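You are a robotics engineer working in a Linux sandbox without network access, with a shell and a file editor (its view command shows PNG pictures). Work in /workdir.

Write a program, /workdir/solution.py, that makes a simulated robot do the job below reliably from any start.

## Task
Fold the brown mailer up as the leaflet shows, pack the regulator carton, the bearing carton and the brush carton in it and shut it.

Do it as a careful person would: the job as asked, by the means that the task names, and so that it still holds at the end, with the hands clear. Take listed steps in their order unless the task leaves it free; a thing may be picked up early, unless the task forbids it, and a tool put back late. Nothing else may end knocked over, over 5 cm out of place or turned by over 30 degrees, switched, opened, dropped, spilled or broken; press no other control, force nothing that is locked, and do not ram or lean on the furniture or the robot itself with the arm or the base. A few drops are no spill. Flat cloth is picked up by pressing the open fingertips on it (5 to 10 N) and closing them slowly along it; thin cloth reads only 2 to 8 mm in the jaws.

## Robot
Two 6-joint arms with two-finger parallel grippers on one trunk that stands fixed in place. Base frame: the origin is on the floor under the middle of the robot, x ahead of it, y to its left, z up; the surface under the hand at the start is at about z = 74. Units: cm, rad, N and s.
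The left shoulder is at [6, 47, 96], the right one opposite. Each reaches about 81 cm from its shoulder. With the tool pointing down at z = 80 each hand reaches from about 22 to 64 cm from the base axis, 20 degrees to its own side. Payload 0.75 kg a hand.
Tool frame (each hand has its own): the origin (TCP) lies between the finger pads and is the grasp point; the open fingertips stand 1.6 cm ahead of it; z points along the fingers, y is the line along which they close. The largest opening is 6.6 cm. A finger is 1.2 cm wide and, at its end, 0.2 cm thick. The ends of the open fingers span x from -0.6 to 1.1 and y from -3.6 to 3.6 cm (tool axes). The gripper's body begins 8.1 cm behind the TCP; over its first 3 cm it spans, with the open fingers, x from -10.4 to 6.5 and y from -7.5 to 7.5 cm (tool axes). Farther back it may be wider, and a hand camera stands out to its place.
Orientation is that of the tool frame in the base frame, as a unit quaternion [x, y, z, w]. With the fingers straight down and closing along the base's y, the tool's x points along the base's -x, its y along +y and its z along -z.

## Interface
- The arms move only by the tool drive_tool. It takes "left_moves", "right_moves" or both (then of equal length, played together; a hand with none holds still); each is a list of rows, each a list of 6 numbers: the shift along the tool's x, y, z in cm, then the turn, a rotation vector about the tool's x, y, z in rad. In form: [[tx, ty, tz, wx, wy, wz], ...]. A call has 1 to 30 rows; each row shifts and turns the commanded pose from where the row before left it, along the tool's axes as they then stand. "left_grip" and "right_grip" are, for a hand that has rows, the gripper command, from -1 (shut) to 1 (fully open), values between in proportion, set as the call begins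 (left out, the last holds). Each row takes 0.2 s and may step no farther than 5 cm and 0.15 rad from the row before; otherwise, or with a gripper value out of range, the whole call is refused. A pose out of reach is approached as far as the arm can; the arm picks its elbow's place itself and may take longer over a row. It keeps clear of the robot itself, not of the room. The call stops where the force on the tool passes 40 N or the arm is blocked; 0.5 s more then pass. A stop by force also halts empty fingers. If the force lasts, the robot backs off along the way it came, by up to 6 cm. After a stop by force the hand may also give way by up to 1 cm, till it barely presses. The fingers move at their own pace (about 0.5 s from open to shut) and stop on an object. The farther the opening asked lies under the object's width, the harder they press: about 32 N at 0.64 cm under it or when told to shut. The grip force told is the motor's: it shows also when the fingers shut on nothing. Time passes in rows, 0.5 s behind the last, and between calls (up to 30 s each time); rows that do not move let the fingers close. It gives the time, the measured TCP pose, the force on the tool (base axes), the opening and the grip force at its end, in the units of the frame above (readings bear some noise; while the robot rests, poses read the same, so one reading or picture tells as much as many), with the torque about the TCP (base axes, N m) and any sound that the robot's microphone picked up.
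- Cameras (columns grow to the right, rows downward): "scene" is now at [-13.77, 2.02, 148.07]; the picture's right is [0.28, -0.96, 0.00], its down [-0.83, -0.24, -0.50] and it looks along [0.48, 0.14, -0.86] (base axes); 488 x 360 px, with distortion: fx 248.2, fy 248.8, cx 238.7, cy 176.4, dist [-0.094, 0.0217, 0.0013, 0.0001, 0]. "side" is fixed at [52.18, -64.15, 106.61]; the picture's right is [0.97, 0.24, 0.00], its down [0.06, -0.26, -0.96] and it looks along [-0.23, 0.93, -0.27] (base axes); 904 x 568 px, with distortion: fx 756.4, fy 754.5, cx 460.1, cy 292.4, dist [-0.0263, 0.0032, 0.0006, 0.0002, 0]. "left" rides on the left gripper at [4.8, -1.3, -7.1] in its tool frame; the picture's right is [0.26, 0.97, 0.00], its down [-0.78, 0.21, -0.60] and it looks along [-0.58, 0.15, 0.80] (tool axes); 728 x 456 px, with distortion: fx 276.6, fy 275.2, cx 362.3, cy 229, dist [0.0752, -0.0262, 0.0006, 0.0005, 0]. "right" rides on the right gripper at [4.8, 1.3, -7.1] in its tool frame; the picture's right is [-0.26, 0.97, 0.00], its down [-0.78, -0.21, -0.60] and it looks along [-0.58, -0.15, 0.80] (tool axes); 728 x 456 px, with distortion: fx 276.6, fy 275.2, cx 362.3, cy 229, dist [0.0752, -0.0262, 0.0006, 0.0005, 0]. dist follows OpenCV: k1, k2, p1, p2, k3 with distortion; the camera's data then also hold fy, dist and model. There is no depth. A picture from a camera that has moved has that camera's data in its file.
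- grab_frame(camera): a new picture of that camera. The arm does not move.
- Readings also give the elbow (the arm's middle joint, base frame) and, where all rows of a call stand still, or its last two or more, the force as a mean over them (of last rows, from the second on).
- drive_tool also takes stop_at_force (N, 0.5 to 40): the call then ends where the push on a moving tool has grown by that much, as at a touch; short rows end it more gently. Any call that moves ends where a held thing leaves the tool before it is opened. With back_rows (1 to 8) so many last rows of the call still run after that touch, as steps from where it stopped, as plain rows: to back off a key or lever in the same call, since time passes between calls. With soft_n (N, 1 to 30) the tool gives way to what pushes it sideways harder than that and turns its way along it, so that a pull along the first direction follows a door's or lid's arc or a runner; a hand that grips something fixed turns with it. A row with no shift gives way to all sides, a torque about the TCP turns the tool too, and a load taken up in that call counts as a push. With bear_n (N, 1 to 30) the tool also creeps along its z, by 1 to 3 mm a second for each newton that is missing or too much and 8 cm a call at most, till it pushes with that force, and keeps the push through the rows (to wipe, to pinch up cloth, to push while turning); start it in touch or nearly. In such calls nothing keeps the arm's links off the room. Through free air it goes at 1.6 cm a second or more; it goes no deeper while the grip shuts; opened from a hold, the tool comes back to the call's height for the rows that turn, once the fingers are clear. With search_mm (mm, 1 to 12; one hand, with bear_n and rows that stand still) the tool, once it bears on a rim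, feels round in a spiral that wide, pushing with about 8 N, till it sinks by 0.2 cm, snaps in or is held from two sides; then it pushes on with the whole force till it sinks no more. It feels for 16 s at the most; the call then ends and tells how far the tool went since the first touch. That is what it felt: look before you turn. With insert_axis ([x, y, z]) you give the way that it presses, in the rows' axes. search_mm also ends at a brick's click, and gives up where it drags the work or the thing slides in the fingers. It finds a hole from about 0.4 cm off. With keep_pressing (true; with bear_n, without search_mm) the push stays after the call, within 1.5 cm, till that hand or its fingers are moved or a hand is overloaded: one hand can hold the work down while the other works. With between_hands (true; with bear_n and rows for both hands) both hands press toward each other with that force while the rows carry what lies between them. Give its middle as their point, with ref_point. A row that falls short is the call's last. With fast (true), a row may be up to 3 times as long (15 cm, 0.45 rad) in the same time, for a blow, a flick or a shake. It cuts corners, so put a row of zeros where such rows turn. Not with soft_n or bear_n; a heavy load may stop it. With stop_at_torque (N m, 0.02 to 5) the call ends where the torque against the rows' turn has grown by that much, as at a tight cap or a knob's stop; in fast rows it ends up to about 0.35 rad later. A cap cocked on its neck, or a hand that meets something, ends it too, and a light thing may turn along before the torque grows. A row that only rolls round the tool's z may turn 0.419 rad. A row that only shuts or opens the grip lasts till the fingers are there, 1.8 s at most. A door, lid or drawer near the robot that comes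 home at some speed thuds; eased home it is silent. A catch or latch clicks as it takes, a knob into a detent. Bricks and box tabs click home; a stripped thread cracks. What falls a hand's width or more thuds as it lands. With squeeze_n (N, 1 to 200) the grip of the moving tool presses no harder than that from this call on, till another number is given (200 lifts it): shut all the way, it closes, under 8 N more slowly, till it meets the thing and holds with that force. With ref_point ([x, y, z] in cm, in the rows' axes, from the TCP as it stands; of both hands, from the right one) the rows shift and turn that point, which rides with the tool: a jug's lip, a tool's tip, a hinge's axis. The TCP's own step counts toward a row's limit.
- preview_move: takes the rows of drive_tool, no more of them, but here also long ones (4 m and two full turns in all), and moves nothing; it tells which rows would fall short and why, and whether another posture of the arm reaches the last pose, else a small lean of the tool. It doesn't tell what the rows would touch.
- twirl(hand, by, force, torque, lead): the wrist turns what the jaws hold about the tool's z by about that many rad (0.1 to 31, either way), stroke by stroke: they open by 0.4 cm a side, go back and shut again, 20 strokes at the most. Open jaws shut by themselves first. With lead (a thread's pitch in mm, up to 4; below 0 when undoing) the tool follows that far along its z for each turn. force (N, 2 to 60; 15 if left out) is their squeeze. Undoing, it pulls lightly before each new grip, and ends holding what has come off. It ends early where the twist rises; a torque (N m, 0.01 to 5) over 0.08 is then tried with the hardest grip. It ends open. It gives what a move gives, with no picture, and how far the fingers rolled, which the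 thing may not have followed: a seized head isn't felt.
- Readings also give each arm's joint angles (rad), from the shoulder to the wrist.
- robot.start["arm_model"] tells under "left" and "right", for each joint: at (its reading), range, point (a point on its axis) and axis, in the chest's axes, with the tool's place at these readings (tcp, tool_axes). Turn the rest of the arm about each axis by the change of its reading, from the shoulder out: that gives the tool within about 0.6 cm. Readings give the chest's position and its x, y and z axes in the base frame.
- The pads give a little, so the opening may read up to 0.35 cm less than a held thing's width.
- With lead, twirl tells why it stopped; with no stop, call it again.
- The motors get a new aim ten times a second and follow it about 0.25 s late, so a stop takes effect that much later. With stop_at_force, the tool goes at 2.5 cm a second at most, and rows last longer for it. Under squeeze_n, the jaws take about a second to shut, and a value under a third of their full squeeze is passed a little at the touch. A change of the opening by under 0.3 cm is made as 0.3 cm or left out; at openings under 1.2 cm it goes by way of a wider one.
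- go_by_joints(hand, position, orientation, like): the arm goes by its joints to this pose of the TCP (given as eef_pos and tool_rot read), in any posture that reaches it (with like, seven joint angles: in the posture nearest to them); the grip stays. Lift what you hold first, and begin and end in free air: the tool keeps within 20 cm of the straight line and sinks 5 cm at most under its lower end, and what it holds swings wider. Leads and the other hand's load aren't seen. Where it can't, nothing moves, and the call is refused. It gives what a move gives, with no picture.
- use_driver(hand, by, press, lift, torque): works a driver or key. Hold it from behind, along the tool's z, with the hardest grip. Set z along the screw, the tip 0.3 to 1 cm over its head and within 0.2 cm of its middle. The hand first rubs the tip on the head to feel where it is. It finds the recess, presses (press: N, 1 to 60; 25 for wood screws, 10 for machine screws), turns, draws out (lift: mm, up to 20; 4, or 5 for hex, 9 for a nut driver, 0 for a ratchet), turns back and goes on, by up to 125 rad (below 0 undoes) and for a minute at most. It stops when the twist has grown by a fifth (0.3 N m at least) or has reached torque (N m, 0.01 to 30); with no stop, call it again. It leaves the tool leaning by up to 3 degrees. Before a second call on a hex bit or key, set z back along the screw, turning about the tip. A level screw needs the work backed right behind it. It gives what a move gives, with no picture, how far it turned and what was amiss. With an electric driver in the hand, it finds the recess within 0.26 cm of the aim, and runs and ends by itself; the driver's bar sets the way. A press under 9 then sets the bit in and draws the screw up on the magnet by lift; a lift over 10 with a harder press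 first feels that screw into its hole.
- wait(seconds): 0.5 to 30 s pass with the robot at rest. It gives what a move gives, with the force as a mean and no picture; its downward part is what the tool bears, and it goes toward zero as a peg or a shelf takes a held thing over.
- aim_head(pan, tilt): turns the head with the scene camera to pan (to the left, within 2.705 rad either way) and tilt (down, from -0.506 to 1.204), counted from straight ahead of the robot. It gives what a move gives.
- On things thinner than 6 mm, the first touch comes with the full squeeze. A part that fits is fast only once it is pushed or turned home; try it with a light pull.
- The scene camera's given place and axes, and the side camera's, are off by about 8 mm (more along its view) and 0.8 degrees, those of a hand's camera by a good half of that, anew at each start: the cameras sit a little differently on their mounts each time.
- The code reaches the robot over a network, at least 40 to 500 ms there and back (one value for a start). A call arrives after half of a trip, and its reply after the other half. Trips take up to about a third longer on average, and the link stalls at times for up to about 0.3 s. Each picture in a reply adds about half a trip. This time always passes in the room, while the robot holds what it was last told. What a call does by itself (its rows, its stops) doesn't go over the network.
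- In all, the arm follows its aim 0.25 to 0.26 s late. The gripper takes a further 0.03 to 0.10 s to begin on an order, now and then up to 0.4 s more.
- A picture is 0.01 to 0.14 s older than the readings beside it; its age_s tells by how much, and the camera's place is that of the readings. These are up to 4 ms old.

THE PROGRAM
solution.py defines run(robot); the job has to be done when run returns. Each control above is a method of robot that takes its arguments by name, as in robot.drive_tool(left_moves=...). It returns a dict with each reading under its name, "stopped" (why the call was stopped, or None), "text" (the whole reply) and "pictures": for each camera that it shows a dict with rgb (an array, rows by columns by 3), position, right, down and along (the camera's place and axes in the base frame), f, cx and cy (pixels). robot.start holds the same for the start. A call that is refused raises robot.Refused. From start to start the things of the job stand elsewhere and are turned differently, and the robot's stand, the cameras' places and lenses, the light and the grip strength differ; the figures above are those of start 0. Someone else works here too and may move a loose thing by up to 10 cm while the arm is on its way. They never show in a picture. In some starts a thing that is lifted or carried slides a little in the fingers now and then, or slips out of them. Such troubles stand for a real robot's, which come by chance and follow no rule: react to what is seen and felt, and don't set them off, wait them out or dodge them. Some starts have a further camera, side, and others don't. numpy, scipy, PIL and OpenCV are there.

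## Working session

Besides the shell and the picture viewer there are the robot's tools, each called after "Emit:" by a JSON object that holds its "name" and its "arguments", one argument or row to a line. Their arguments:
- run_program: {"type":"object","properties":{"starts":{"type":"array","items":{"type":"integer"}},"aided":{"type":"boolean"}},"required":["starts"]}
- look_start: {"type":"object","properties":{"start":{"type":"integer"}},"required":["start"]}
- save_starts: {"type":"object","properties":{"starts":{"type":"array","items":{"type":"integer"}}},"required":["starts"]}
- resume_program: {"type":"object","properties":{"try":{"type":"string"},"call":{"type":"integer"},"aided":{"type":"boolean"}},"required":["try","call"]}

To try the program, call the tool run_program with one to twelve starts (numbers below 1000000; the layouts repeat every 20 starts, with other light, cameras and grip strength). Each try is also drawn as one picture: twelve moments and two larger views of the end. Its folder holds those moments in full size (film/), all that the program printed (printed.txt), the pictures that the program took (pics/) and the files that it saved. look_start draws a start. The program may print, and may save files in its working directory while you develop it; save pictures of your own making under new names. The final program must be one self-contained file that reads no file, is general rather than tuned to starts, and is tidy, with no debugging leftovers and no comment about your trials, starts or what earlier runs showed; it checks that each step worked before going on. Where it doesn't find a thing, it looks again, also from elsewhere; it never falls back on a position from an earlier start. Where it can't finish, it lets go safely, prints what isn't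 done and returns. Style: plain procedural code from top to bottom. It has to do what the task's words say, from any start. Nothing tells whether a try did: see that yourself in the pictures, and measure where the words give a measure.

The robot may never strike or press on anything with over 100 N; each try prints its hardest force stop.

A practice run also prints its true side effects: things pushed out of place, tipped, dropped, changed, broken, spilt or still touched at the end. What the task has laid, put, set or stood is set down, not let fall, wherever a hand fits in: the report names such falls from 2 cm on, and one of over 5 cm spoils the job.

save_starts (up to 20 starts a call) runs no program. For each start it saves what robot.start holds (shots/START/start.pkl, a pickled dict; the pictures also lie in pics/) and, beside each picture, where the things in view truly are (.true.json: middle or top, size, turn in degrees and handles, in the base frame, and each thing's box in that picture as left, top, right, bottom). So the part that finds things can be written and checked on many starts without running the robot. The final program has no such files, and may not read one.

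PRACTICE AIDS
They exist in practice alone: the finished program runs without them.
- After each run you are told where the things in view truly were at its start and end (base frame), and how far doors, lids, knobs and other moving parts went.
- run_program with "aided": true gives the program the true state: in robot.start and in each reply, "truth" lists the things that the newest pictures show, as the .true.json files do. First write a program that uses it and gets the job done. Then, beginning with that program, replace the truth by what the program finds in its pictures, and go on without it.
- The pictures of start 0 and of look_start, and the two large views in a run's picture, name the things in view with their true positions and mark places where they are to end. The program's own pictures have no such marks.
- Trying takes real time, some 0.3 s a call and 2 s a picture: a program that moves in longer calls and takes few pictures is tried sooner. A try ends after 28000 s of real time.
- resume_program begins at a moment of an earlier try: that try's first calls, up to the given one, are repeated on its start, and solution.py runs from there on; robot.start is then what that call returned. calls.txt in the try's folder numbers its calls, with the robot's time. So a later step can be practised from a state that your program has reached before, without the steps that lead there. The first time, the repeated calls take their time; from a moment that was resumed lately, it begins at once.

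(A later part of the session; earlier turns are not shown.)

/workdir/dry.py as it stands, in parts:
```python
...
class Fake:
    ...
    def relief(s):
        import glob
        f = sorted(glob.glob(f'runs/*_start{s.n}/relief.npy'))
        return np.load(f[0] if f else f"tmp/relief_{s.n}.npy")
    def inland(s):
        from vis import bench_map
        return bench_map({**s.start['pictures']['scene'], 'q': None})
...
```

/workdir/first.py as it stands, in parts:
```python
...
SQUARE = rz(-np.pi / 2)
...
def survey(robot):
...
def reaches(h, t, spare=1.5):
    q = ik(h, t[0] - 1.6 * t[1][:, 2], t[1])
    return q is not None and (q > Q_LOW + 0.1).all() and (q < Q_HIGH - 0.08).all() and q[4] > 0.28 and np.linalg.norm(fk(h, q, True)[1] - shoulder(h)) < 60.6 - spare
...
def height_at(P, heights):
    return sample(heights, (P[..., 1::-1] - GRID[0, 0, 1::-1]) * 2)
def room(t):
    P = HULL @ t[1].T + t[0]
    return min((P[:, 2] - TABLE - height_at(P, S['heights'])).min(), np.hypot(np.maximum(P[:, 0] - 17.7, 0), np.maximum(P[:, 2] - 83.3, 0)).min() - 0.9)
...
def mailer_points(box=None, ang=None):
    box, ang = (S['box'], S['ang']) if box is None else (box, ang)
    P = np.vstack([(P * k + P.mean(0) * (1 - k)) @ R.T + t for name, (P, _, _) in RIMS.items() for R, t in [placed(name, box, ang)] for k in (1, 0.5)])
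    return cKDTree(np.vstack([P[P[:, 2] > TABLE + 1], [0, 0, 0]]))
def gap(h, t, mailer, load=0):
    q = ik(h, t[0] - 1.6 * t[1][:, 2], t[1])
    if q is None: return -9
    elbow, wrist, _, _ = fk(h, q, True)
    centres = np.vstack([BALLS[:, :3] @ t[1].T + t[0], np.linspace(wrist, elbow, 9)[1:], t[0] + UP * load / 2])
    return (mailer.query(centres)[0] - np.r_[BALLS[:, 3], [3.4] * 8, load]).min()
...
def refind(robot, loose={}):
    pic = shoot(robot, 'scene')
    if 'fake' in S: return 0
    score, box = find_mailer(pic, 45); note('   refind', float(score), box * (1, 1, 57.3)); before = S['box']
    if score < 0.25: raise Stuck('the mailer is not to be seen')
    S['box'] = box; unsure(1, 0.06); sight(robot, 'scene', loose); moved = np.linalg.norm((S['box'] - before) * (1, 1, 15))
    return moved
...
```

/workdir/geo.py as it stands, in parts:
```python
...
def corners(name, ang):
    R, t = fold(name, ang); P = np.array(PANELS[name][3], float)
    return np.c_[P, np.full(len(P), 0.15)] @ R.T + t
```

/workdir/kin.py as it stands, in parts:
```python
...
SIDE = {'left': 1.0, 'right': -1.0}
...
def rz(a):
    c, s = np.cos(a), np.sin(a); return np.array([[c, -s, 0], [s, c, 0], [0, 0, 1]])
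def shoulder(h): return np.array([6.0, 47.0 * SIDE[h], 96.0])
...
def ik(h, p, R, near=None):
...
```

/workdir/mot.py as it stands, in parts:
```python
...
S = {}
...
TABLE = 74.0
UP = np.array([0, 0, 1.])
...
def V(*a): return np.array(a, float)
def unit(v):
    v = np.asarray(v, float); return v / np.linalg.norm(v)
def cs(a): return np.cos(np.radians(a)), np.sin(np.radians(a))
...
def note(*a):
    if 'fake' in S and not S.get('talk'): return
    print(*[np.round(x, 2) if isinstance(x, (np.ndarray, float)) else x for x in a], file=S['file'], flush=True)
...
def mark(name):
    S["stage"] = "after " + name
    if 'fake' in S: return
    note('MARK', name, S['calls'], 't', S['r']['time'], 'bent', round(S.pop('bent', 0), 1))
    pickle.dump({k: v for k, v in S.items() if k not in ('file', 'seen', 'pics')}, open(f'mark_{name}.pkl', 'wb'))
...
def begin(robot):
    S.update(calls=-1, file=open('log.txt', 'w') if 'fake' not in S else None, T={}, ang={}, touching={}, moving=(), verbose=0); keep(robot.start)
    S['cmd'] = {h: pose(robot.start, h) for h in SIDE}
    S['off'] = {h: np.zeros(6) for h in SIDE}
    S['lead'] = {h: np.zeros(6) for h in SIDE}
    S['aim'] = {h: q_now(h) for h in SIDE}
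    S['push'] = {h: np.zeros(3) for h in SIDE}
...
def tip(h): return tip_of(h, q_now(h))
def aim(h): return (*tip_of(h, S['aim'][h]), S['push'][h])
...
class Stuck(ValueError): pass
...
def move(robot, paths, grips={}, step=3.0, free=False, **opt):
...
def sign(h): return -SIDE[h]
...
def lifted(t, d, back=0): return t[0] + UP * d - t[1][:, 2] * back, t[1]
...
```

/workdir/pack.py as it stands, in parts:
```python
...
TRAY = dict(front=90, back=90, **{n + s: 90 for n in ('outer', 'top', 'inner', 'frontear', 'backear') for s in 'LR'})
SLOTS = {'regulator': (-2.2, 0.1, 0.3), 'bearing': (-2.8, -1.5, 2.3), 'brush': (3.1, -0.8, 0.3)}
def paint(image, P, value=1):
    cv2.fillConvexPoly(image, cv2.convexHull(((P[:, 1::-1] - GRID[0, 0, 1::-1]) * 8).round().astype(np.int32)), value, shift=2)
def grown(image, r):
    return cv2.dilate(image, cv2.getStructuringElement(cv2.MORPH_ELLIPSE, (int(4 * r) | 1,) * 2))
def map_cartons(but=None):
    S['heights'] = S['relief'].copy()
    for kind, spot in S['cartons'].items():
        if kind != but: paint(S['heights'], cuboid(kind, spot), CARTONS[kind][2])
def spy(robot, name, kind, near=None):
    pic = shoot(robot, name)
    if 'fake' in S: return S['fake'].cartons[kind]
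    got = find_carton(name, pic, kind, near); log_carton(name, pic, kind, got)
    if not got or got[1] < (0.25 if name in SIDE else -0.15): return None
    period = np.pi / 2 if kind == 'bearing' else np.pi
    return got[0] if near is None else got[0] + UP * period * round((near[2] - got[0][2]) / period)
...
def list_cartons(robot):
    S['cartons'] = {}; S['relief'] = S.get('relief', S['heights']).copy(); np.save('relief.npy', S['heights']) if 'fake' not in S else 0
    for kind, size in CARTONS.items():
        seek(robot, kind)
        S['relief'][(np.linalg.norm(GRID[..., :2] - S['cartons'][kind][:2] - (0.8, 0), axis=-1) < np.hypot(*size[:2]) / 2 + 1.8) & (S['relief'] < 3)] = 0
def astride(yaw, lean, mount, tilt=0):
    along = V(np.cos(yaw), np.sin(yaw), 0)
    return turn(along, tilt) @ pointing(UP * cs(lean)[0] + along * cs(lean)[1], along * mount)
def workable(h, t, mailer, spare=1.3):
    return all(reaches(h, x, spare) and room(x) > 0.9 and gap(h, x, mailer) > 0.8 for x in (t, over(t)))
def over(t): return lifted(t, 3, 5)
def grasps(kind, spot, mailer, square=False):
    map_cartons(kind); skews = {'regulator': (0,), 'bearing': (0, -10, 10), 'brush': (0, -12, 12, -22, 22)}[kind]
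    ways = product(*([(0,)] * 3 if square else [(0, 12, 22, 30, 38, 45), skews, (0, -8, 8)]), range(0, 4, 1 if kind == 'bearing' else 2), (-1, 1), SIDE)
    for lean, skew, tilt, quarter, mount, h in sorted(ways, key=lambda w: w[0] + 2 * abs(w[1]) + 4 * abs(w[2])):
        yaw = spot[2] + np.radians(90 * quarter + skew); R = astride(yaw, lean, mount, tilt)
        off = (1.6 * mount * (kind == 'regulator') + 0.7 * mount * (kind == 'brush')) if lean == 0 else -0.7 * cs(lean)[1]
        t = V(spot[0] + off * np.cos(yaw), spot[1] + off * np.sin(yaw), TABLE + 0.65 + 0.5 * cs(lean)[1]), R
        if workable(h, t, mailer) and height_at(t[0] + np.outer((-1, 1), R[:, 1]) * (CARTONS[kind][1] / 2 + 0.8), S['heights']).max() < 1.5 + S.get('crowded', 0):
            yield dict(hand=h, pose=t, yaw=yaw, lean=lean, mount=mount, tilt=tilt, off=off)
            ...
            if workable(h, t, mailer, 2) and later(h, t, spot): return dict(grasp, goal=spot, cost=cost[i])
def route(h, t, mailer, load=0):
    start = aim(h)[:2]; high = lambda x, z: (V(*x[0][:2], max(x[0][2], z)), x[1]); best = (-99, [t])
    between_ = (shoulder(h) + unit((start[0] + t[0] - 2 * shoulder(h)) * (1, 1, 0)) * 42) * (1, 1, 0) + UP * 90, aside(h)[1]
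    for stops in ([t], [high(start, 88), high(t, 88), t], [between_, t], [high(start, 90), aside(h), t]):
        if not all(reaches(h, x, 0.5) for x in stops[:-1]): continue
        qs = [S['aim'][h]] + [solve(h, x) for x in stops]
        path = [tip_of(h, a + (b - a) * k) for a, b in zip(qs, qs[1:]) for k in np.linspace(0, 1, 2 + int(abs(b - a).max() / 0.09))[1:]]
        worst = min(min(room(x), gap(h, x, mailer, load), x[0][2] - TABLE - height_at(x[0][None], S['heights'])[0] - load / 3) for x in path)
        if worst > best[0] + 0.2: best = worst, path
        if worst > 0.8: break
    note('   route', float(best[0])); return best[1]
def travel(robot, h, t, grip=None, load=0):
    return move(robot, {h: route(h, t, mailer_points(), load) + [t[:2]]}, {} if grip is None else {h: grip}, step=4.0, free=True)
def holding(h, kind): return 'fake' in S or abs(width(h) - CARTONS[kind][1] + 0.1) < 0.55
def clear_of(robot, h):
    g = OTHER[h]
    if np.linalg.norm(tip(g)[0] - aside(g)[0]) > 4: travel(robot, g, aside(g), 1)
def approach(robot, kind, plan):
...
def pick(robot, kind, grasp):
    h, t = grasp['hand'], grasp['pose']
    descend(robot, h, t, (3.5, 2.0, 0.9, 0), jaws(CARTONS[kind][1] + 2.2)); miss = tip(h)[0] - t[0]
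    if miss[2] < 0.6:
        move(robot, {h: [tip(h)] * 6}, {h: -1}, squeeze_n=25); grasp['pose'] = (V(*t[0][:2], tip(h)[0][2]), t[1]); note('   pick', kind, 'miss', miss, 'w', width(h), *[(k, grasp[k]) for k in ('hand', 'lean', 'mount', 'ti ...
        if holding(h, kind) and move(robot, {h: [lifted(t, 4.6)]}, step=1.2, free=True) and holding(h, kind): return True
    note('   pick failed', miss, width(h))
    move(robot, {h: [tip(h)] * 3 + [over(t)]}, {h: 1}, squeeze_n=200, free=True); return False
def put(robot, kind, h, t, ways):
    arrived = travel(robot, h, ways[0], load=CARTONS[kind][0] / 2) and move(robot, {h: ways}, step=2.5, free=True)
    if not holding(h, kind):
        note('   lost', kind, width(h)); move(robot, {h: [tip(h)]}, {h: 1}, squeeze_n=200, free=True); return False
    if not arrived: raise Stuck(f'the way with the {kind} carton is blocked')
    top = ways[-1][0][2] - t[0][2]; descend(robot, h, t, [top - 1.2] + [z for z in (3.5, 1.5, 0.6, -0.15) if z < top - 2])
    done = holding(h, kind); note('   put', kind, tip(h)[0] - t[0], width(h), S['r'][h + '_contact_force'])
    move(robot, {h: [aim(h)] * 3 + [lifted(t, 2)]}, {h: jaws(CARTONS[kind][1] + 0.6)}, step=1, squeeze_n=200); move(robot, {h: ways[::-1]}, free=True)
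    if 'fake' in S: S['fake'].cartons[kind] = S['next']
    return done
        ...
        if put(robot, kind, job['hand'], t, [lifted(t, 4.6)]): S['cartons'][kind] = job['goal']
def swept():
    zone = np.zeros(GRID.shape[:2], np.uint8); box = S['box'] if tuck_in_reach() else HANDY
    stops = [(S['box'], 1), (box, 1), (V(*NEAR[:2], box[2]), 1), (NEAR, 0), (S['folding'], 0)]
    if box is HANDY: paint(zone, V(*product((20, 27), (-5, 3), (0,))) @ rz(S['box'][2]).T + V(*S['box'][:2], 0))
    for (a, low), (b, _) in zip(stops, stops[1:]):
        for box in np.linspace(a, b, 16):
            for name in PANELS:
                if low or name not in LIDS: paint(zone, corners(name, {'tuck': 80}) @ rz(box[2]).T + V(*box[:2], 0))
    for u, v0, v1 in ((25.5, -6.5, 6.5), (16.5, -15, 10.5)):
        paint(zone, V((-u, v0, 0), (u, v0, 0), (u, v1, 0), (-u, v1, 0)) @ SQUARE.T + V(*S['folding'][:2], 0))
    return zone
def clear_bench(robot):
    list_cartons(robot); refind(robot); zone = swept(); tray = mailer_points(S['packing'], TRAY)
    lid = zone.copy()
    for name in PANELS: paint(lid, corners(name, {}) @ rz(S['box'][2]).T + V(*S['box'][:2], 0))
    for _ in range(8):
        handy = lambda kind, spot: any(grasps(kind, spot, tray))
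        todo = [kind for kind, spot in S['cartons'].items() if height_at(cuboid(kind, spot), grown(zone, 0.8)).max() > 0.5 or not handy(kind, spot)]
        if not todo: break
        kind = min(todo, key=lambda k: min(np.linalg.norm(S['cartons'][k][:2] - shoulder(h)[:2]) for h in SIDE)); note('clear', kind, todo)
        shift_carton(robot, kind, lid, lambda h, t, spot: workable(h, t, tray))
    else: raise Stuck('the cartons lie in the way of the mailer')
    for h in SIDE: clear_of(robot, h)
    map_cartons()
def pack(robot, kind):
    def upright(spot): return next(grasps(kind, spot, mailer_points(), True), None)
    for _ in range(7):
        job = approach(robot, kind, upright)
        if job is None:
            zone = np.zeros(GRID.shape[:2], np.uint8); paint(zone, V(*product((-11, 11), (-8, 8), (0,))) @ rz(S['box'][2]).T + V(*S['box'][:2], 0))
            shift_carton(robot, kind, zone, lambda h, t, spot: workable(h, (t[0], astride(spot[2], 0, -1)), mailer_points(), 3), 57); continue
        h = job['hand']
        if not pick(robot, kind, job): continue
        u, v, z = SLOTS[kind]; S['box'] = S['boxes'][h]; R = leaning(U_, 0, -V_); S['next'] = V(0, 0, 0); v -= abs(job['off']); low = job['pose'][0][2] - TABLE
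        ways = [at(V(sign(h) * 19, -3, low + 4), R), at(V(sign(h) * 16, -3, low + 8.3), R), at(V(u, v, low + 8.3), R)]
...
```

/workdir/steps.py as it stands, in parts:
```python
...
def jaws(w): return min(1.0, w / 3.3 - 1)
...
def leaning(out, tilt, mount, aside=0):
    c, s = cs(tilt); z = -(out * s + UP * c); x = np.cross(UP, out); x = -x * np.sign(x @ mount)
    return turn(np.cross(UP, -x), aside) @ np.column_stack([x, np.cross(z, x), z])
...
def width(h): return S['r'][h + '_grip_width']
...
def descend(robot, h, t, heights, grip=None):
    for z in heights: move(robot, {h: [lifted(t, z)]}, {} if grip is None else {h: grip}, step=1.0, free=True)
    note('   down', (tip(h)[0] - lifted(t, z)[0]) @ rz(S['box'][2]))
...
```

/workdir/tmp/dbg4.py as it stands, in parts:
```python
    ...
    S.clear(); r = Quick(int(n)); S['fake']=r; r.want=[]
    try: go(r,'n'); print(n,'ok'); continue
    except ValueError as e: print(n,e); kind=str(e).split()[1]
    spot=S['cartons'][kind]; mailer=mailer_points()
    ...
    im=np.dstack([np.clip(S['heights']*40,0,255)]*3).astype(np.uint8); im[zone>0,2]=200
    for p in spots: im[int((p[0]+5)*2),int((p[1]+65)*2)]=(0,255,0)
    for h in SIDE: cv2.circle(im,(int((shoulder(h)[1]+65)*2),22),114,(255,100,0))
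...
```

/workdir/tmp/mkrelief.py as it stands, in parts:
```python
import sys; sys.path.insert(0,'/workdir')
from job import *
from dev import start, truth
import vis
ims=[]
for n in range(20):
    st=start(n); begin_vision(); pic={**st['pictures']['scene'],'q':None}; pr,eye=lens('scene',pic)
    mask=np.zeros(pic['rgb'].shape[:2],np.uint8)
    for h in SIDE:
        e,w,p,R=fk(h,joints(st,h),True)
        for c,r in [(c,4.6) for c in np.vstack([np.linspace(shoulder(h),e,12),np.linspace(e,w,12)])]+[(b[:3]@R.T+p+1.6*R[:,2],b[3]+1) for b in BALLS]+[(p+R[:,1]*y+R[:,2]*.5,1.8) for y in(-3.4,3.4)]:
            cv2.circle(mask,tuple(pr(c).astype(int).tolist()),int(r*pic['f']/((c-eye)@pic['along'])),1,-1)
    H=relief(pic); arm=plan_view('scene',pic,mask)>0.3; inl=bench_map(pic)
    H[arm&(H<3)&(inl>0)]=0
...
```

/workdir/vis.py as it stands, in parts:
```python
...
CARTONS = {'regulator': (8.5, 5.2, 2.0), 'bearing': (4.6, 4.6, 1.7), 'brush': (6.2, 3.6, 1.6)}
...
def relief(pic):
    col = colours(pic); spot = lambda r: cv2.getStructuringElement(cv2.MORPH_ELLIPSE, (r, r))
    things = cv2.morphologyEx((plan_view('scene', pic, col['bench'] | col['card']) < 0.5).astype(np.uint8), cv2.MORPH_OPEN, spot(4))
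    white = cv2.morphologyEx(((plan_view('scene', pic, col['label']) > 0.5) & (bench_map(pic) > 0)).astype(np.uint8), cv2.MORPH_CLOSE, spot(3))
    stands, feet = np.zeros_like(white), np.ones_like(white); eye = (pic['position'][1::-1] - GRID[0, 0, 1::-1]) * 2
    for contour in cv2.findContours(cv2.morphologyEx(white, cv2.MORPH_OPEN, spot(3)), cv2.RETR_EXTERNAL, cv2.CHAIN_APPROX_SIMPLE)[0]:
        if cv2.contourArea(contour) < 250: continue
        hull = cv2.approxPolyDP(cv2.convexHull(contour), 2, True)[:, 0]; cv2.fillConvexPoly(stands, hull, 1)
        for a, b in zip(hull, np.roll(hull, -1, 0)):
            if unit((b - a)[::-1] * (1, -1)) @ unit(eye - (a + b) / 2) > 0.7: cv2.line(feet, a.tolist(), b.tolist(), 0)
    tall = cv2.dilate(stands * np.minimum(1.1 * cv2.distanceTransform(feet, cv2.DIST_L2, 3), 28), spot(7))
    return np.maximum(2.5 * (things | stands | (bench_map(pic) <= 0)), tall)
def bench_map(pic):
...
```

View /workdir/tmp/a.png

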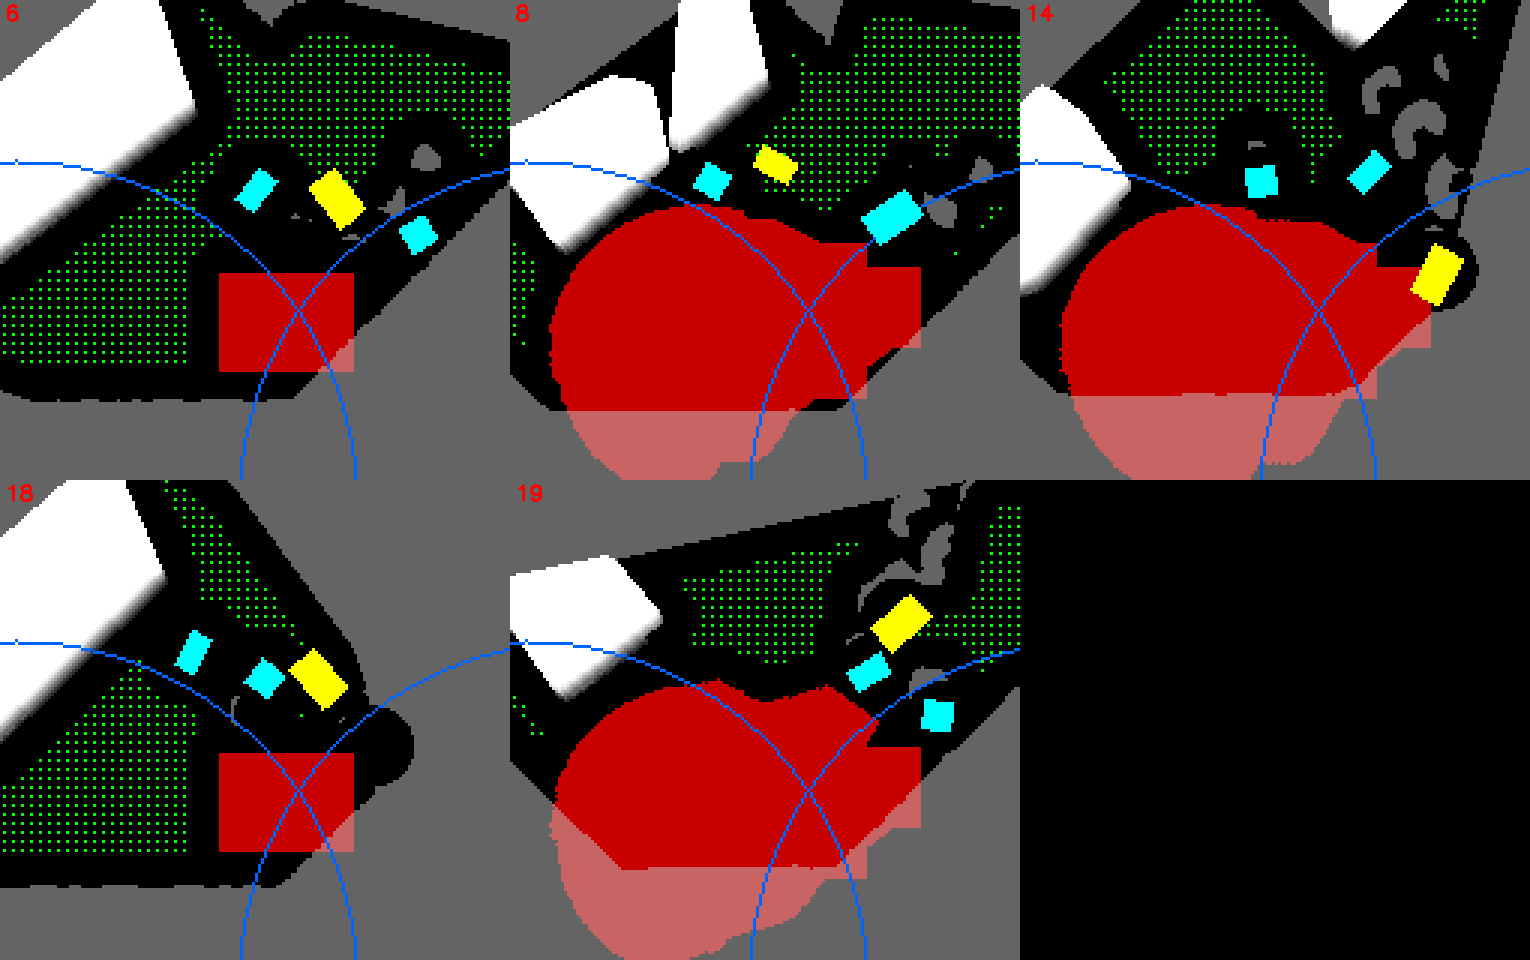

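```bash
cd /workdir; python - <<'E'
s=open('pack.py').read()
a=s.index("def grasps("); b=s.index("def route(")
s=s[:a]+'''def grasps(kind, spot, mailer):
    map_cartons(kind); skews = {'regulator': (0,), 'bearing': (0, -10, 10), 'brush': (0, -12, 12, -22, 22)}[kind]
    ways = product((0, 12, 22, 30, 38, 45), skews, (0, -8, 8), range(0, 4, 1 if kind == 'bearing' else 2), (-1, 1), SIDE)
    for lean, skew, tilt, quarter, mount, h in sorted(ways, key=lambda w: w[0] + 2 * abs(w[1]) + 4 * abs(w[2])):
        yaw = spot[2] + np.radians(90 * quarter + skew); R = astride(yaw, lean, mount, tilt)
        off = (SLOTS[kind][1] - PUT_V) * mount - 0.7 * cs(lean)[1]
        t = V(spot[0] + off * np.cos(yaw), spot[1] + off * np.sin(yaw), TABLE + 0.65 + 0.5 * cs(lean)[1]), R
        if workable(h, t, mailer) and height_at(t[0] + np.outer((-1, 1), R[:, 1]) * (CARTONS[kind][1] / 2 + 0.8), S['heights']).max() < 1.5:
            yield dict(hand=h, pose=t, yaw=yaw, lean=lean, mount=mount, tilt=tilt, off=off)
def put_pose(grasp, spot):
    p = V(spot[0] + grasp['off'] * np.cos(spot[2]), spot[1] + grasp['off'] * np.sin(spot[2]), grasp['pose'][0][2])
    return p, astride(spot[2], grasp['lean'], grasp['mount'], grasp['tilt'])
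def footprints(kind, spots, ends, sides):
    a, b, _ = CARTONS[kind]; P = V(*product(np.linspace(-1, 1, 11) * (a / 2 + ends), np.linspace(-1, 1, 9) * (b / 2 + sides)))
    c, s = np.cos(spots[:, 2:]), np.sin(spots[:, 2:])
    return np.stack([spots[:, :1] + c * P[:, 0] - s * P[:, 1], spots[:, 1:2] + s * P[:, 0] + c * P[:, 1]], -1)
def on_bench(kind, spots):
    return (height_at(spots, S['inland']) > 2.8) & (height_at(footprints(kind, spots, 0, 0), S['inland']).min(1) > -1)
def free_spots(kind, banned):
    map_cartons(kind); things = S['heights'] * (S['inland'] > 1)
    centres = GRID[::2, ::2][(grown(((S['heights'] > 0.5) | (banned > 0)).astype(np.uint8), CARTONS[kind][1] / 2) == 0)[::2, ::2]]
    spots = V(*[(x, y, yaw) for x, y, _ in centres[centres[:, 0] < 72] for yaw in np.radians(np.arange(-180, 180, 22.5))])
    spots = spots[on_bench(kind, spots) & (height_at(footprints(kind, spots, 1.1, 1.1), banned).max(1) < 0.5)]
    return spots[height_at(footprints(kind, spots, 1.2, 2), things).max(1) < 0.5]
def find_put(grasp, spots, mailers):
    h = grasp['hand']; to = shoulder(h)[:2] - spots[:, :2]; far = np.linalg.norm(to, axis=1); facing = (to * np.c_[np.cos(spots[:, 2]), np.sin(spots[:, 2])]).sum(1) / far
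    ok = far < 58.5 + 21 * cs(grasp['lean'])[1] * facing
    cost = np.linalg.norm(spots[:, :2] - grasp['pose'][0][:2], axis=1) + 0.7 * np.maximum(far - 54, 0) + 0.3 * grasp['lean'] - 2 * facing + 99 * ~ok
    for i in np.argsort(cost)[:min(500, ok.sum())]:
        if all(workable(h, put_pose(grasp, spots[i]), mailer, 2) for mailer in mailers): return dict(grasp, goal=spots[i], cost=cost[i])
'''+s[b:]
a=s.index("def put(robot"); b=s.index("def swept(")
s=s[:a]+'''def put(robot, kind, h, t, ways, dip=0):
    arrived = travel(robot, h, ways[0], load=CARTONS[kind][0] / 2) and move(robot, {h: ways}, step=2.5, free=True)
    if not holding(h, kind):
        note('   lost', kind, width(h)); move(robot, {h: [tip(h)]}, {h: 1}, squeeze_n=200, free=True); return False
    if not arrived: raise Stuck(f'the way with the {kind} carton is blocked')
    top = ways[-1][0][2] - t[0][2]; descend(robot, h, t, [top - 1.2] + [z + dip for z in (3.5, 1.5, 0.6, -0.15) if z + dip < top - 2])
    if dip > 0.3:
        move(robot, {h: [aim(h)] * 2}, {h: -1}, squeeze_n=7); note('   eased', tip(h)[0] - t[0], width(h), S['T'].get(kind + ' carton'))
        for k, push in enumerate((3, 6, 9)):
            move(robot, {h: [(*t, -push * UP)]}, step=0.4); note('   pivot', tip(h)[0] - t[0], width(h), S['r'][h + '_contact_force'], S['T'].get(kind + ' carton'))
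            if tip(h)[0][2] < t[0][2] + 0.25: break
    done = holding(h, kind); note('   put', kind, tip(h)[0] - t[0], width(h), S['r'][h + '_contact_force'])
    move(robot, {h: [aim(h)[:2]] * 3 + [lifted(t, 2)]}, {h: jaws(CARTONS[kind][1] + 0.6)}, step=1, squeeze_n=200); move(robot, {h: ways[::-1]}, free=True)
    if 'fake' in S: S['fake'].cartons[kind] = S['next']
    return done
def rake_plan(kind, spot, mailer):
    map_cartons(kind); a, b, c = CARTONS[kind]; centre = V(*spot[:2], TABLE + c - 0.35); axis = rz(spot[2])[:, 0]
    for things, lean, swing_, h, end in product((S['heights'], S['relief']), (28, 35, 42, 48), (0, 15, -15, 30, -30), SIDE, (1, -1)):
        yaw = np.arctan2(*(shoulder(h)[:2] - spot[:2])[::-1]) + np.radians(swing_); along = rz(yaw)[:, 0]
        near = axis * end; out = np.cross(UP, near); out *= -np.sign(out @ along); pull = unit(along - out)
        corner = centre + near * (a / 2 - 1.2) + out * b / 2; t = corner + out - 1.6 * along, astride(yaw, lean, -1)
        goal = V(*(corner + pull * (7.2 - a / 2) - near * b / 2)[:2], yaw); lane = np.linspace(spot, V(*goal[:2], spot[2]), 3) + np.outer((0, 0.5, 1), UP) * np.arcsin(np.cross(near, along)[2])
        if near @ along < -0.2 or not workable(h, t, mailer, 1.0) or not on_bench(kind, lane[1:]).all(): continue
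        if height_at(np.vstack([*footprints(kind, lane[1:], 0.5, 0.5), t[0][:2]]), things * (S['inland'] > 1)).max() < 0.5: return dict(hand=h, pose=t, pull=pull, yaw=yaw, lean=lean, goal=goal)
def rake(robot, kind):
    job = approach(robot, kind, lambda spot: rake_plan(kind, spot, mailer_points()))
    if job is None: raise Stuck(f'the {kind} carton is out of reach')
    h, t = job['hand'], job['pose']; note('   rake', kind, job['lean'], 'goal', job['goal'] * (1, 1, 57.3))
    descend(robot, h, t, (3, 1.5, 0.4), -1); p = t[0]
    move(robot, {h: [(p, t[1])] + [(p + job['pull'] * d - 0.3 * UP, astride(job['yaw'], job['lean'] - d, -1)) for d in (2, 8)]}, step=0.8)
    move(robot, {h: [lifted(aim(h), 3)]}, free=True); move(robot, {h: [lifted(aim(h), 1, 5)]}, {h: 1}, free=True); S['cartons'][kind] = job['goal']
    if 'fake' in S: S['fake'].cartons[kind] = S['cartons'][kind]
    seen = spy(robot, h, kind, S['cartons'][kind])
    if seen is not None: S['cartons'][kind] = seen
def shift_carton(robot, kind, banned):
    def plan(spot):
        mailers = mailer_points(), mailer_points(S['packing'], TRAY); spots = free_spots(kind, banned); kinds = {}
        for grasp in grasps(kind, spot, mailers[0]): kinds.setdefault((grasp['hand'], grasp['lean'], grasp['mount']), grasp)
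        return min(filter(None, [find_put(grasp, spots, mailers) for grasp in kinds.values()]), key=lambda job: job['cost'], default=None)
    job = approach(robot, kind, plan)
    if job is None: return False
    if pick(robot, kind, job):
        t = put_pose(job, job['goal']); S['next'] = job['goal']; note('   to', job['goal'] * (1, 1, 57.3))
        if put(robot, kind, job['hand'], t, [lifted(t, 4.6)]): S['cartons'][kind] = job['goal']
    return True
'''+s[b:]
a=s.index("def clear_bench(")
s=s[:a]+'''def clear_bench(robot):
    list_cartons(robot); refind(robot); zone = swept(); lid = zone.copy()
    for name in PANELS: paint(lid, corners(name, {}) @ rz(S['box'][2]).T + V(*S['box'][:2], 0))
    for _ in range(8):
        todo = [kind for kind, spot in S['cartons'].items() if height_at(footprints(kind, spot[None], 0.7, 0.7), zone).max() > 0.5]
        if not todo: break
        todo.sort(key=lambda k: min(np.linalg.norm(S['cartons'][k][:2] - shoulder(h)[:2]) for h in SIDE)); note('clear', todo)
        if not any(shift_carton(robot, kind, lid) for kind in todo): rake(robot, todo[0])
    else: raise Stuck('the cartons lie in the way of the mailer')
    for h in SIDE: clear_of(robot, h)
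    map_cartons()
def pack(robot, kind):
    for _ in range(7):
        job = approach(robot, kind, lambda spot: next(grasps(kind, spot, mailer_points()), None))
        if job is None: rake(robot, kind); continue
        h = job['hand']
        if not pick(robot, kind, job): continue
        u, v, z = SLOTS[kind]; S['box'] = S['boxes'][h]; R = leaning(U_, 0, -V_); S['next'] = V(0, 0, 0); c, s = cs(job['lean'])
        low = job['pose'][0][2] - TABLE - 0.6 * (1 - c); dip = (CARTONS[kind][0] / 2 + (v - PUT_V) * job['mount']) * s - 1.3 * (1 - c); high = low + dip
        ways = [at(V(sign(h) * 19, -3, high + 4), R), at(V(sign(h) * 16, -3, high + 8.3), R), at(V(sign(h) * 3, PUT_V, high + 8.3), R), at(V(u, PUT_V, high + 7.6), R)]
        if put(robot, kind, h, at(V(u, PUT_V, z + low), R), ways, dip): del S['cartons'][kind]; rep('packed ' + kind); return
    raise Stuck(f'the {kind} carton is not packed')
'''
s=s.replace("def paint(","PUT_V = -1.5\ndef paint(",1)
s=s.replace("S['relief'][(np.linalg.norm(GRID[..., :2] - S['cartons'][kind][:2] - (0.8, 0), axis=-1) < np.hypot(*size[:2]) / 2 + 1.8) & (S['relief'] < 3)] = 0","S['relief'][(np.linalg.norm(GRID[..., :2] - S['cartons'][kind][:2] - (0.8, 0), axis=-1) < np.hypot(*size[:2]) / 2 + 1.8) & (S['relief'] < 3) & (S['inland'] > 0)] = 0")
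open('pack.py','w').write(s)
s=open('tmp/dbg4.py').read()
s=s.replace("for p in spots:","for p in spots[::1]:").replace("print(n,'ok')","print(n,'ok',S.pop('story',''))")
s=s.replace("ims=[]\n","""ims=[]
import pack as P
def tell(name):
    f=getattr(P,name)
    def g(robot,kind,*a):
        S['story']=S.get('story','')+f" {name}:{kind[:3]}"+(f"({a[0]['hand'][0]}{a[0]['lean']},{a[0]['mount']})" if name=='pick' else '')+(f"->{a[0]['goal'][:2].round()}" if name=='pick' and 'goal' in a[0] else ''); return f(robot,kind,*a)
    setattr(P,name,g)
tell('pick'); tell('rake')
""",1).replace("print(n,e);","print(n,e,S.pop('story',''));")
open('tmp/dbg4.py','w').write(s)
E
time python tmp/dbg4.py $(seq 0 19)
```

```text
0 ok  pick:reg(r12,1)->[53. -9.] pick:bea(l22,-1)->[60. 15.] pick:reg(r12,-1) pick:bea(l22,-1) rake:bru pick:bru(l22,-1)
1 ok  pick:bea(r0,-1)->[ 46. -22.] pick:bru(l0,1)->[59. 23.] pick:reg(r22,1)->[53. -4.] pick:reg(r22,1) pick:bea(r0,-1) pick:bru(l0,-1)
2 ok  pick:reg(r0,-1)->[ 51. -14.] pick:bea(l38,-1)->[64.  9.] pick:reg(r0,-1) pick:bea(l38,-1) pick:bru(r38,1)
3 ok  pick:reg(r0,-1)->[ 47. -22.] pick:reg(r0,-1) pick:bea(r30,-1) pick:bru(l38,1)
4 ok  pick:reg(r22,1)->[57. -7.] pick:reg(r22,1) pick:bea(l30,-1) pick:bru(l38,1)
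5 ok  pick:reg(r0,-1)->[ 50. -20.] pick:bea(l0,-1)->[59. 24.] pick:reg(r0,-1) pick:bea(l0,-1) pick:bru(l38,-1)
6 ok  pick:reg(r0,1)->[ 51. -21.] pick:bea(r12,-1)->[55. -8.] pick:bru(l22,1)->[58.  7.] pick:reg(r0,1) pick:bea(r12,-1) pick:bru(l22,-1)
7 ok  pick:reg(r0,1)->[ 50. -21.] pick:bea(r38,-1)->[60. -2.] pick:reg(r0,-1) pick:bea(r38,-1) pick:bru(l38,-1)
8 the brush carton is out of reach  pick:reg(r0,-1)->[ 45. -23.] pick:bea(l12,-1)->[60. 18.] pick:reg(r0,-1) pick:bea(l12,-1) rake:bru
   after m {'brush': array([  62.,    6., -119.])} [32.5  2.  -1.6]
   0 []
9 ok  pick:reg(r0,-1) pick:bea(r0,-1) pick:bru(r0,-1)
10 ok  pick:reg(r0,-1) pick:bea(r12,-1) pick:bru(r0,-1)
11 ok  pick:reg(r0,-1)->[ 61. -33.] pick:bru(l12,1)->[60. 16.] pick:reg(r0,-1) pick:bea(r30,-1) pick:bru(l12,1)
12 ok  pick:bea(r0,-1)->[ 48. -21.] pick:reg(r22,1)->[53. -7.] pick:reg(r12,1) pick:bea(r0,-1) pick:bru(l38,1)
13 ok  pick:reg(r0,-1) pick:bea(r0,-1) pick:bru(r0,-1)
14 the regulator carton is out of reach  rake:reg
   after v {'regulator': array([ 44., -20., 152.]), 'bearing': array([59., 10., 98.]), 'brush': array([ 61.,  -8., -44.])} [29.9  6.6 -0.5]
   0 []
15 ok  pick:reg(r0,-1) pick:bea(r0,-1) pick:bru(r0,-1)
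16 ok  pick:reg(r0,-1)->[ 48. -25.] pick:bea(l22,-1)->[58. 10.] pick:reg(r0,-1) pick:bea(l22,-1) pick:bru(r45,-1)
17 ok  pick:reg(r22,-1)->[53. -7.] pick:bru(l22,-1)->[58.  7.] pick:reg(r12,1) pick:bea(l30,-1) pick:bru(l22,-1)
18 the regulator carton is out of reach  pick:bea(l22,-1)->[56.  5.] pick:bru(l12,1)->[60. 16.] rake:reg
   after v {'regulator': array([ 45., -12.,  12.]), 'bearing': array([ 56.,   5., 158.]), 'brush': array([  60.,   16., -180.])} [27.2 19.8 -1.3]
   0 []
19 ok  rake:reg pick:reg(r22,1) pick:bea(r0,-1) pick:bru(r12,1)
real	0m50.216s
user	0m48.255s
sys	0m1.862s
```

```bash
cd /workdir; python - <<'E'
s=open('vis.py').read()
s=s.replace("return np.maximum(2.5 * (things | stands | (bench_map(pic) <= 0)), tall)","return np.maximum(2.5 * (things | stands) * (bench_map(pic) > 1.2), tall)")
open('vis.py','w').write(s)
s=open('pack.py').read()
s=s.replace("map_cartons(kind); things = S['heights'] * (S['inland'] > 1)","map_cartons(kind); things = S['heights']").replace("((S['heights'] > 0.5) | (banned > 0))","((S['heights'] > 0.5) | (banned > 0) | (S['inland'] < 0))").replace("things * (S['inland'] > 1)).max()","things).max()").replace(" & (S['relief'] < 3) & (S['inland'] > 0)] = 0"," & (S['relief'] < 3)] = 0")
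open('pack.py','w').write(s)
s=open('dry.py').read()
s=s.replace("return np.load(f[0] if f else f\"tmp/relief_{s.n}.npy\")","H = np.load(f[0] if f else f\"tmp/relief_{s.n}.npy\"); return H * ((s.inland() > 2) | (H > 3))")
open('dry.py','w').write(s)
E
python tmp/mkrelief.py; python tmp/dbg4.py 8 11 14 18 19; cat > tmp/t8.py <<'E'
import sys; sys.argv=['','8']; exec(open('tmp/dbg4.py').read())
kind='brush'; spot=S['cartons'][kind]; mailer=mailer_points(); map_cartons(kind); a,b,c=CARTONS[kind]; centre = V(*spot[:2], TABLE + c - 0.35); axis = rz(spot[2])[:, 0]
for lean,sw,h,end in product((35,42,48,54),(0,15,-15),['left'],(1,-1)):
    yaw = np.arctan2(*(shoulder(h)[:2] - spot[:2])[::-1]) + np.radians(sw); along = rz(yaw)[:, 0]
    near = axis * end; out = np.cross(UP, near); out *= -np.sign(out @ along)
    corner = centre + near * (a / 2 - 1.2) + out * b / 2; t = corner + out - 1.6 * along, astride(yaw, lean, -1)
    print(lean,sw,end,round(near@along,2),[(reaches(h,x,1),round(room(x),1),round(gap(h,x,mailer),1), (lambda q: q is not None and q.round(2).tolist())(ik(h,x[0]-1.6*x[1][:,2],x[1]))) for x in (t,)])
E
python tmp/t8.py
```

```text
8 the brush carton is out of reach  pick:reg(r0,-1)->[ 45. -23.] pick:bea(l12,-1)->[60. 18.] pick:reg(r0,-1) pick:bea(l12,-1) rake:bru
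   after m {'brush': array([  62.,    6., -119.])} [32.5  2.  -1.6]
   0 []
11 ok  pick:reg(r0,-1)->[ 61. -33.] pick:bru(l12,1)->[60. 16.] pick:reg(r0,-1) pick:bea(r30,-1) pick:bru(l12,1)
14 ok  pick:reg(r12,-1)->[ 53. -12.] pick:reg(r0,1) pick:bea(l30,-1) rake:bru pick:bru(r22,-1)
18 ok  pick:reg(r30,-1)->[55. -7.] pick:bea(l22,-1)->[56.  5.] pick:bru(l12,1)->[60. 16.] pick:reg(r22,1) pick:bea(l22,-1) pick:bru(l12,1)
19 ok  rake:reg pick:reg(r22,1) pick:bea(r0,-1) pick:bru(r12,1)
8 the brush carton is out of reach  pick:reg(r0,-1)->[ 45. -23.] pick:bea(l12,-1)->[60. 18.] pick:reg(r0,-1) pick:bea(l12,-1) rake:bru
   after m {'brush': array([  62.,    6., -119.])} [32.5  2.  -1.6]
   0 []
35 0 1 -0.13 [(False, np.float64(3.9), -9, False)]
35 0 -1 0.13 [(False, np.float64(3.9), -9, False)]
35 15 1 0.13 [(False, np.float64(3.9), -9, False)]
35 15 -1 -0.13 [(False, np.float64(3.9), -9, False)]
35 -15 1 -0.38 [(False, np.float64(3.9), -9, False)]
35 -15 -1 0.38 [(False, np.float64(3.9), -9, False)]
42 0 1 -0.13 [(np.False_, np.float64(3.2), np.float64(3.7), [0.66, 1.35, 0.41, -0.03, 0.65, 0.04])]
42 0 -1 0.13 [(np.False_, np.float64(3.2), np.float64(6.4), [0.6, 1.29, 0.52, 0.05, 0.59, -0.07])]
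42 15 1 0.13 [(False, np.float64(3.2), -9, False)]
42 15 -1 -0.13 [(np.False_, np.float64(3.2), np.float64(4.1), [0.65, 1.34, 0.43, -0.3, 0.68, 0.44])]
42 -15 1 -0.38 [(False, np.float64(3.2), -9, False)]
42 -15 -1 0.38 [(np.False_, np.float64(3.2), np.float64(8.0), [0.54, 1.38, 0.34, 0.35, 0.75, -0.53])]
48 0 1 -0.13 [(np.False_, np.float64(2.6), np.float64(4.2), [0.66, 1.24, 0.68, -0.05, 0.38, 0.07])]
48 0 -1 0.13 [(np.False_, np.float64(2.6), np.float64(6.5), [0.6, 1.21, 0.74, 0.08, 0.35, -0.1])]
48 15 1 0.13 [(np.False_, np.float64(2.6), np.float64(2.0), [0.72, 1.29, 0.58, -0.53, 0.53, 0.71])]
48 15 -1 -0.13 [(np.False_, np.float64(2.6), np.float64(4.2), [0.66, 1.24, 0.68, -0.5, 0.45, 0.66])]
48 -15 1 -0.38 [(np.False_, np.float64(2.6), np.float64(6.0), [0.6, 1.28, 0.61, 0.48, 0.49, -0.64])]
48 -15 -1 0.38 [(np.False_, np.float64(2.6), np.float64(8.7), [0.53, 1.26, 0.64, 0.58, 0.51, -0.77])]
54 0 1 -0.13 [(np.False_, np.float64(1.6), np.float64(3.4), [0.66, 1.2, 0.83, -0.13, 0.17, 0.14])]
54 0 -1 0.13 [(np.False_, np.float64(1.6), np.float64(5.9), [0.6, 1.18, 0.87, 0.22, 0.15, -0.24])]
54 15 1 0.13 [(np.False_, np.float64(1.6), np.float64(1.1), [0.73, 1.25, 0.74, -0.88, 0.38, 1.06])]
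54 15 -1 -0.13 [(np.False_, np.float64(1.6), np.float64(3.2), [0.67, 1.21, 0.82, -0.9, 0.31, 1.05])]
54 -15 1 -0.38 [(np.False_, np.float64(1.6), np.float64(6.1), [0.59, 1.23, 0.76, 0.84, 0.33, -1.0])]
54 -15 -1 0.38 [(np.False_, np.float64(1.6), np.float64(8.8), [0.53, 1.22, 0.78, 0.94, 0.37, -1.13])]
```

```bash
cd /workdir; python - <<'E'
s=open('pack.py').read()
a=s.index("def rake_plan("); b=s.index("def shift_carton(")
s=s[:a]+'''def rake_plan(kind, spot, mailer):
    map_cartons(kind); a, b, c = CARTONS[kind]; top = V(*spot[:2], TABLE + c); axis = rz(spot[2])[:, 0]
    for things, end, lean, swing_, h in product((S['heights'], S['relief']), (1, -1, 0), (28, 35, 42, 48), (0, 15, -15, 30, -30), SIDE):
        yaw = np.arctan2(*(shoulder(h)[:2] - spot[:2])[::-1]) + np.radians(swing_); along = rz(yaw)[:, 0]; near = axis * end
        p, pull, goal = top + 0.5 * UP, along, spot + 7 * along
        if end:
            out = np.cross(UP, near); out *= -np.sign(out @ along); pull = unit(along - out); corner = top + near * (a / 2 - 1.2) + out * b / 2
            p = corner + out - 1.6 * along - 0.35 * UP; goal = V(*(corner + pull * (7.2 - a / 2) - near * b / 2)[:2], spot[2] + np.arcsin(np.cross(near, along)[2]))
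        t = p, astride(yaw, lean, -1); lane = np.linspace(spot, goal, 3)[1:]
        if near @ along < -0.2 or not workable(h, t, mailer, 1.0) or not on_bench(kind, lane).all(): continue
        if height_at(np.vstack([*footprints(kind, lane, 0.5, 0.5), p[:2]]), things).max() < 0.5: return dict(hand=h, pose=t, pull=pull, yaw=yaw, lean=lean, goal=goal, press=0 if end else 7)
def rake(robot, kind):
    job = approach(robot, kind, lambda spot: rake_plan(kind, spot, mailer_points()))
    if job is None: raise Stuck(f'the {kind} carton is out of reach')
    h, t = job['hand'], job['pose']; note('   rake', kind, job['lean'], job['press'], 'goal', job['goal'] * (1, 1, 57.3))
    descend(robot, h, t, (3, 1.5, 0.5), -1)
    move(robot, {h: [(t[0] + job['pull'] * d - 0.3 * UP, astride(job['yaw'], job['lean'] - d, -1), -job['press'] * UP) for d in (0, 2, 8)]}, step=0.8); note('   raked', tip(h)[0] - aim(h)[0], S['r'][h + '_contact_force'])
    move(robot, {h: [lifted(aim(h), 3)]}, free=True); move(robot, {h: [lifted(aim(h), 1, 5)]}, {h: 1}, free=True); S['cartons'][kind] = job['goal']
    if 'fake' in S: S['fake'].cartons[kind] = S['cartons'][kind]
    seen = spy(robot, h, kind, S['cartons'][kind])
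    if seen is not None: S['cartons'][kind] = seen
'''+s[b:]
open('pack.py','w').write(s)
E
python tmp/dbg4.py 0 8 14 19
cat > trial.py <<'E'
from job import *
def pivot_test(robot, kind, lean, goal):
    def plan(spot): return next((g for g in grasps(kind, spot, mailer_points()) if g['lean'] >= lean), None)
    for _ in range(4):
        job = approach(robot, kind, plan)
        if job is None: rake(robot, kind); continue
        if not pick(robot, kind, job): continue
        h = job['hand']; u, v, z = SLOTS[kind]; c, s = cs(job['lean'])
        low = job['pose'][0][2] - TABLE - 0.6 * (1 - c); dip = (CARTONS[kind][0] / 2 + (v - PUT_V) * job['mount']) * s - 1.3 * (1 - c)
        t = V(*goal[h], TABLE + low + 0.3), SQUARE @ leaning(U_, 0, -V_); S['next'] = V(*goal[h], 0); note('dip', dip, low)
        put(robot, kind, h, t, [lifted(t, 5 + dip)], dip); S['cartons'][kind] = S['next']; spy(robot, h, kind, S['next']); return
def run(robot):
    begin(robot)
    try:
        survey(robot); mark('v'); list_cartons(robot)
        if S['cartons']['regulator'][0] > 60:
            pivot_test(robot, 'regulator', 0, dict(right=(36, 0), left=(36, 14))); pivot_test(robot, 'bearing', 30, dict(right=(30, -6), left=(36, 14)))
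        else:
            pivot_test(robot, 'brush', 22, dict(right=(36, 0), left=(36, 14))); pivot_test(robot, 'regulator', 30, dict(right=(33, 2), left=(36, 14)))
    except Exception as e:
        import traceback; note('FAILED', traceback.format_exc())
        if 'fake' in S: raise
E
cp solution.py tmp/sol_go.py; echo "from trial import run" > tmp/x; cat solution.py; printf 'import sys; sys.path.insert(0, "/workdir")\nfrom trial import run\n' > solution.py; python dry.py 8; python dry.py 19
```

```text
0 ok  pick:reg(r12,1)->[53. -9.] pick:bea(l22,-1)->[60. 15.] pick:reg(r12,-1) pick:bea(l22,-1) rake:bru pick:bru(l22,-1)
8 ok  pick:reg(r0,-1)->[ 45. -23.] pick:bea(l12,-1)->[60. 18.] pick:reg(r0,-1) pick:bea(l12,-1) rake:bru pick:bru(l12,1)
14 ok  pick:reg(r12,-1)->[ 53. -12.] pick:reg(r0,1) pick:bea(l30,-1) rake:bru pick:bru(r22,-1)
19 ok  rake:reg pick:reg(r22,1) pick:bea(r0,-1) pick:bru(r12,1)
import sys; sys.path.insert(0, '/workdir')
from job import *
def run(robot): go(robot, open('/workdir/tmp/until').read().strip())
time 147 calls 84
time 153 calls 85
```

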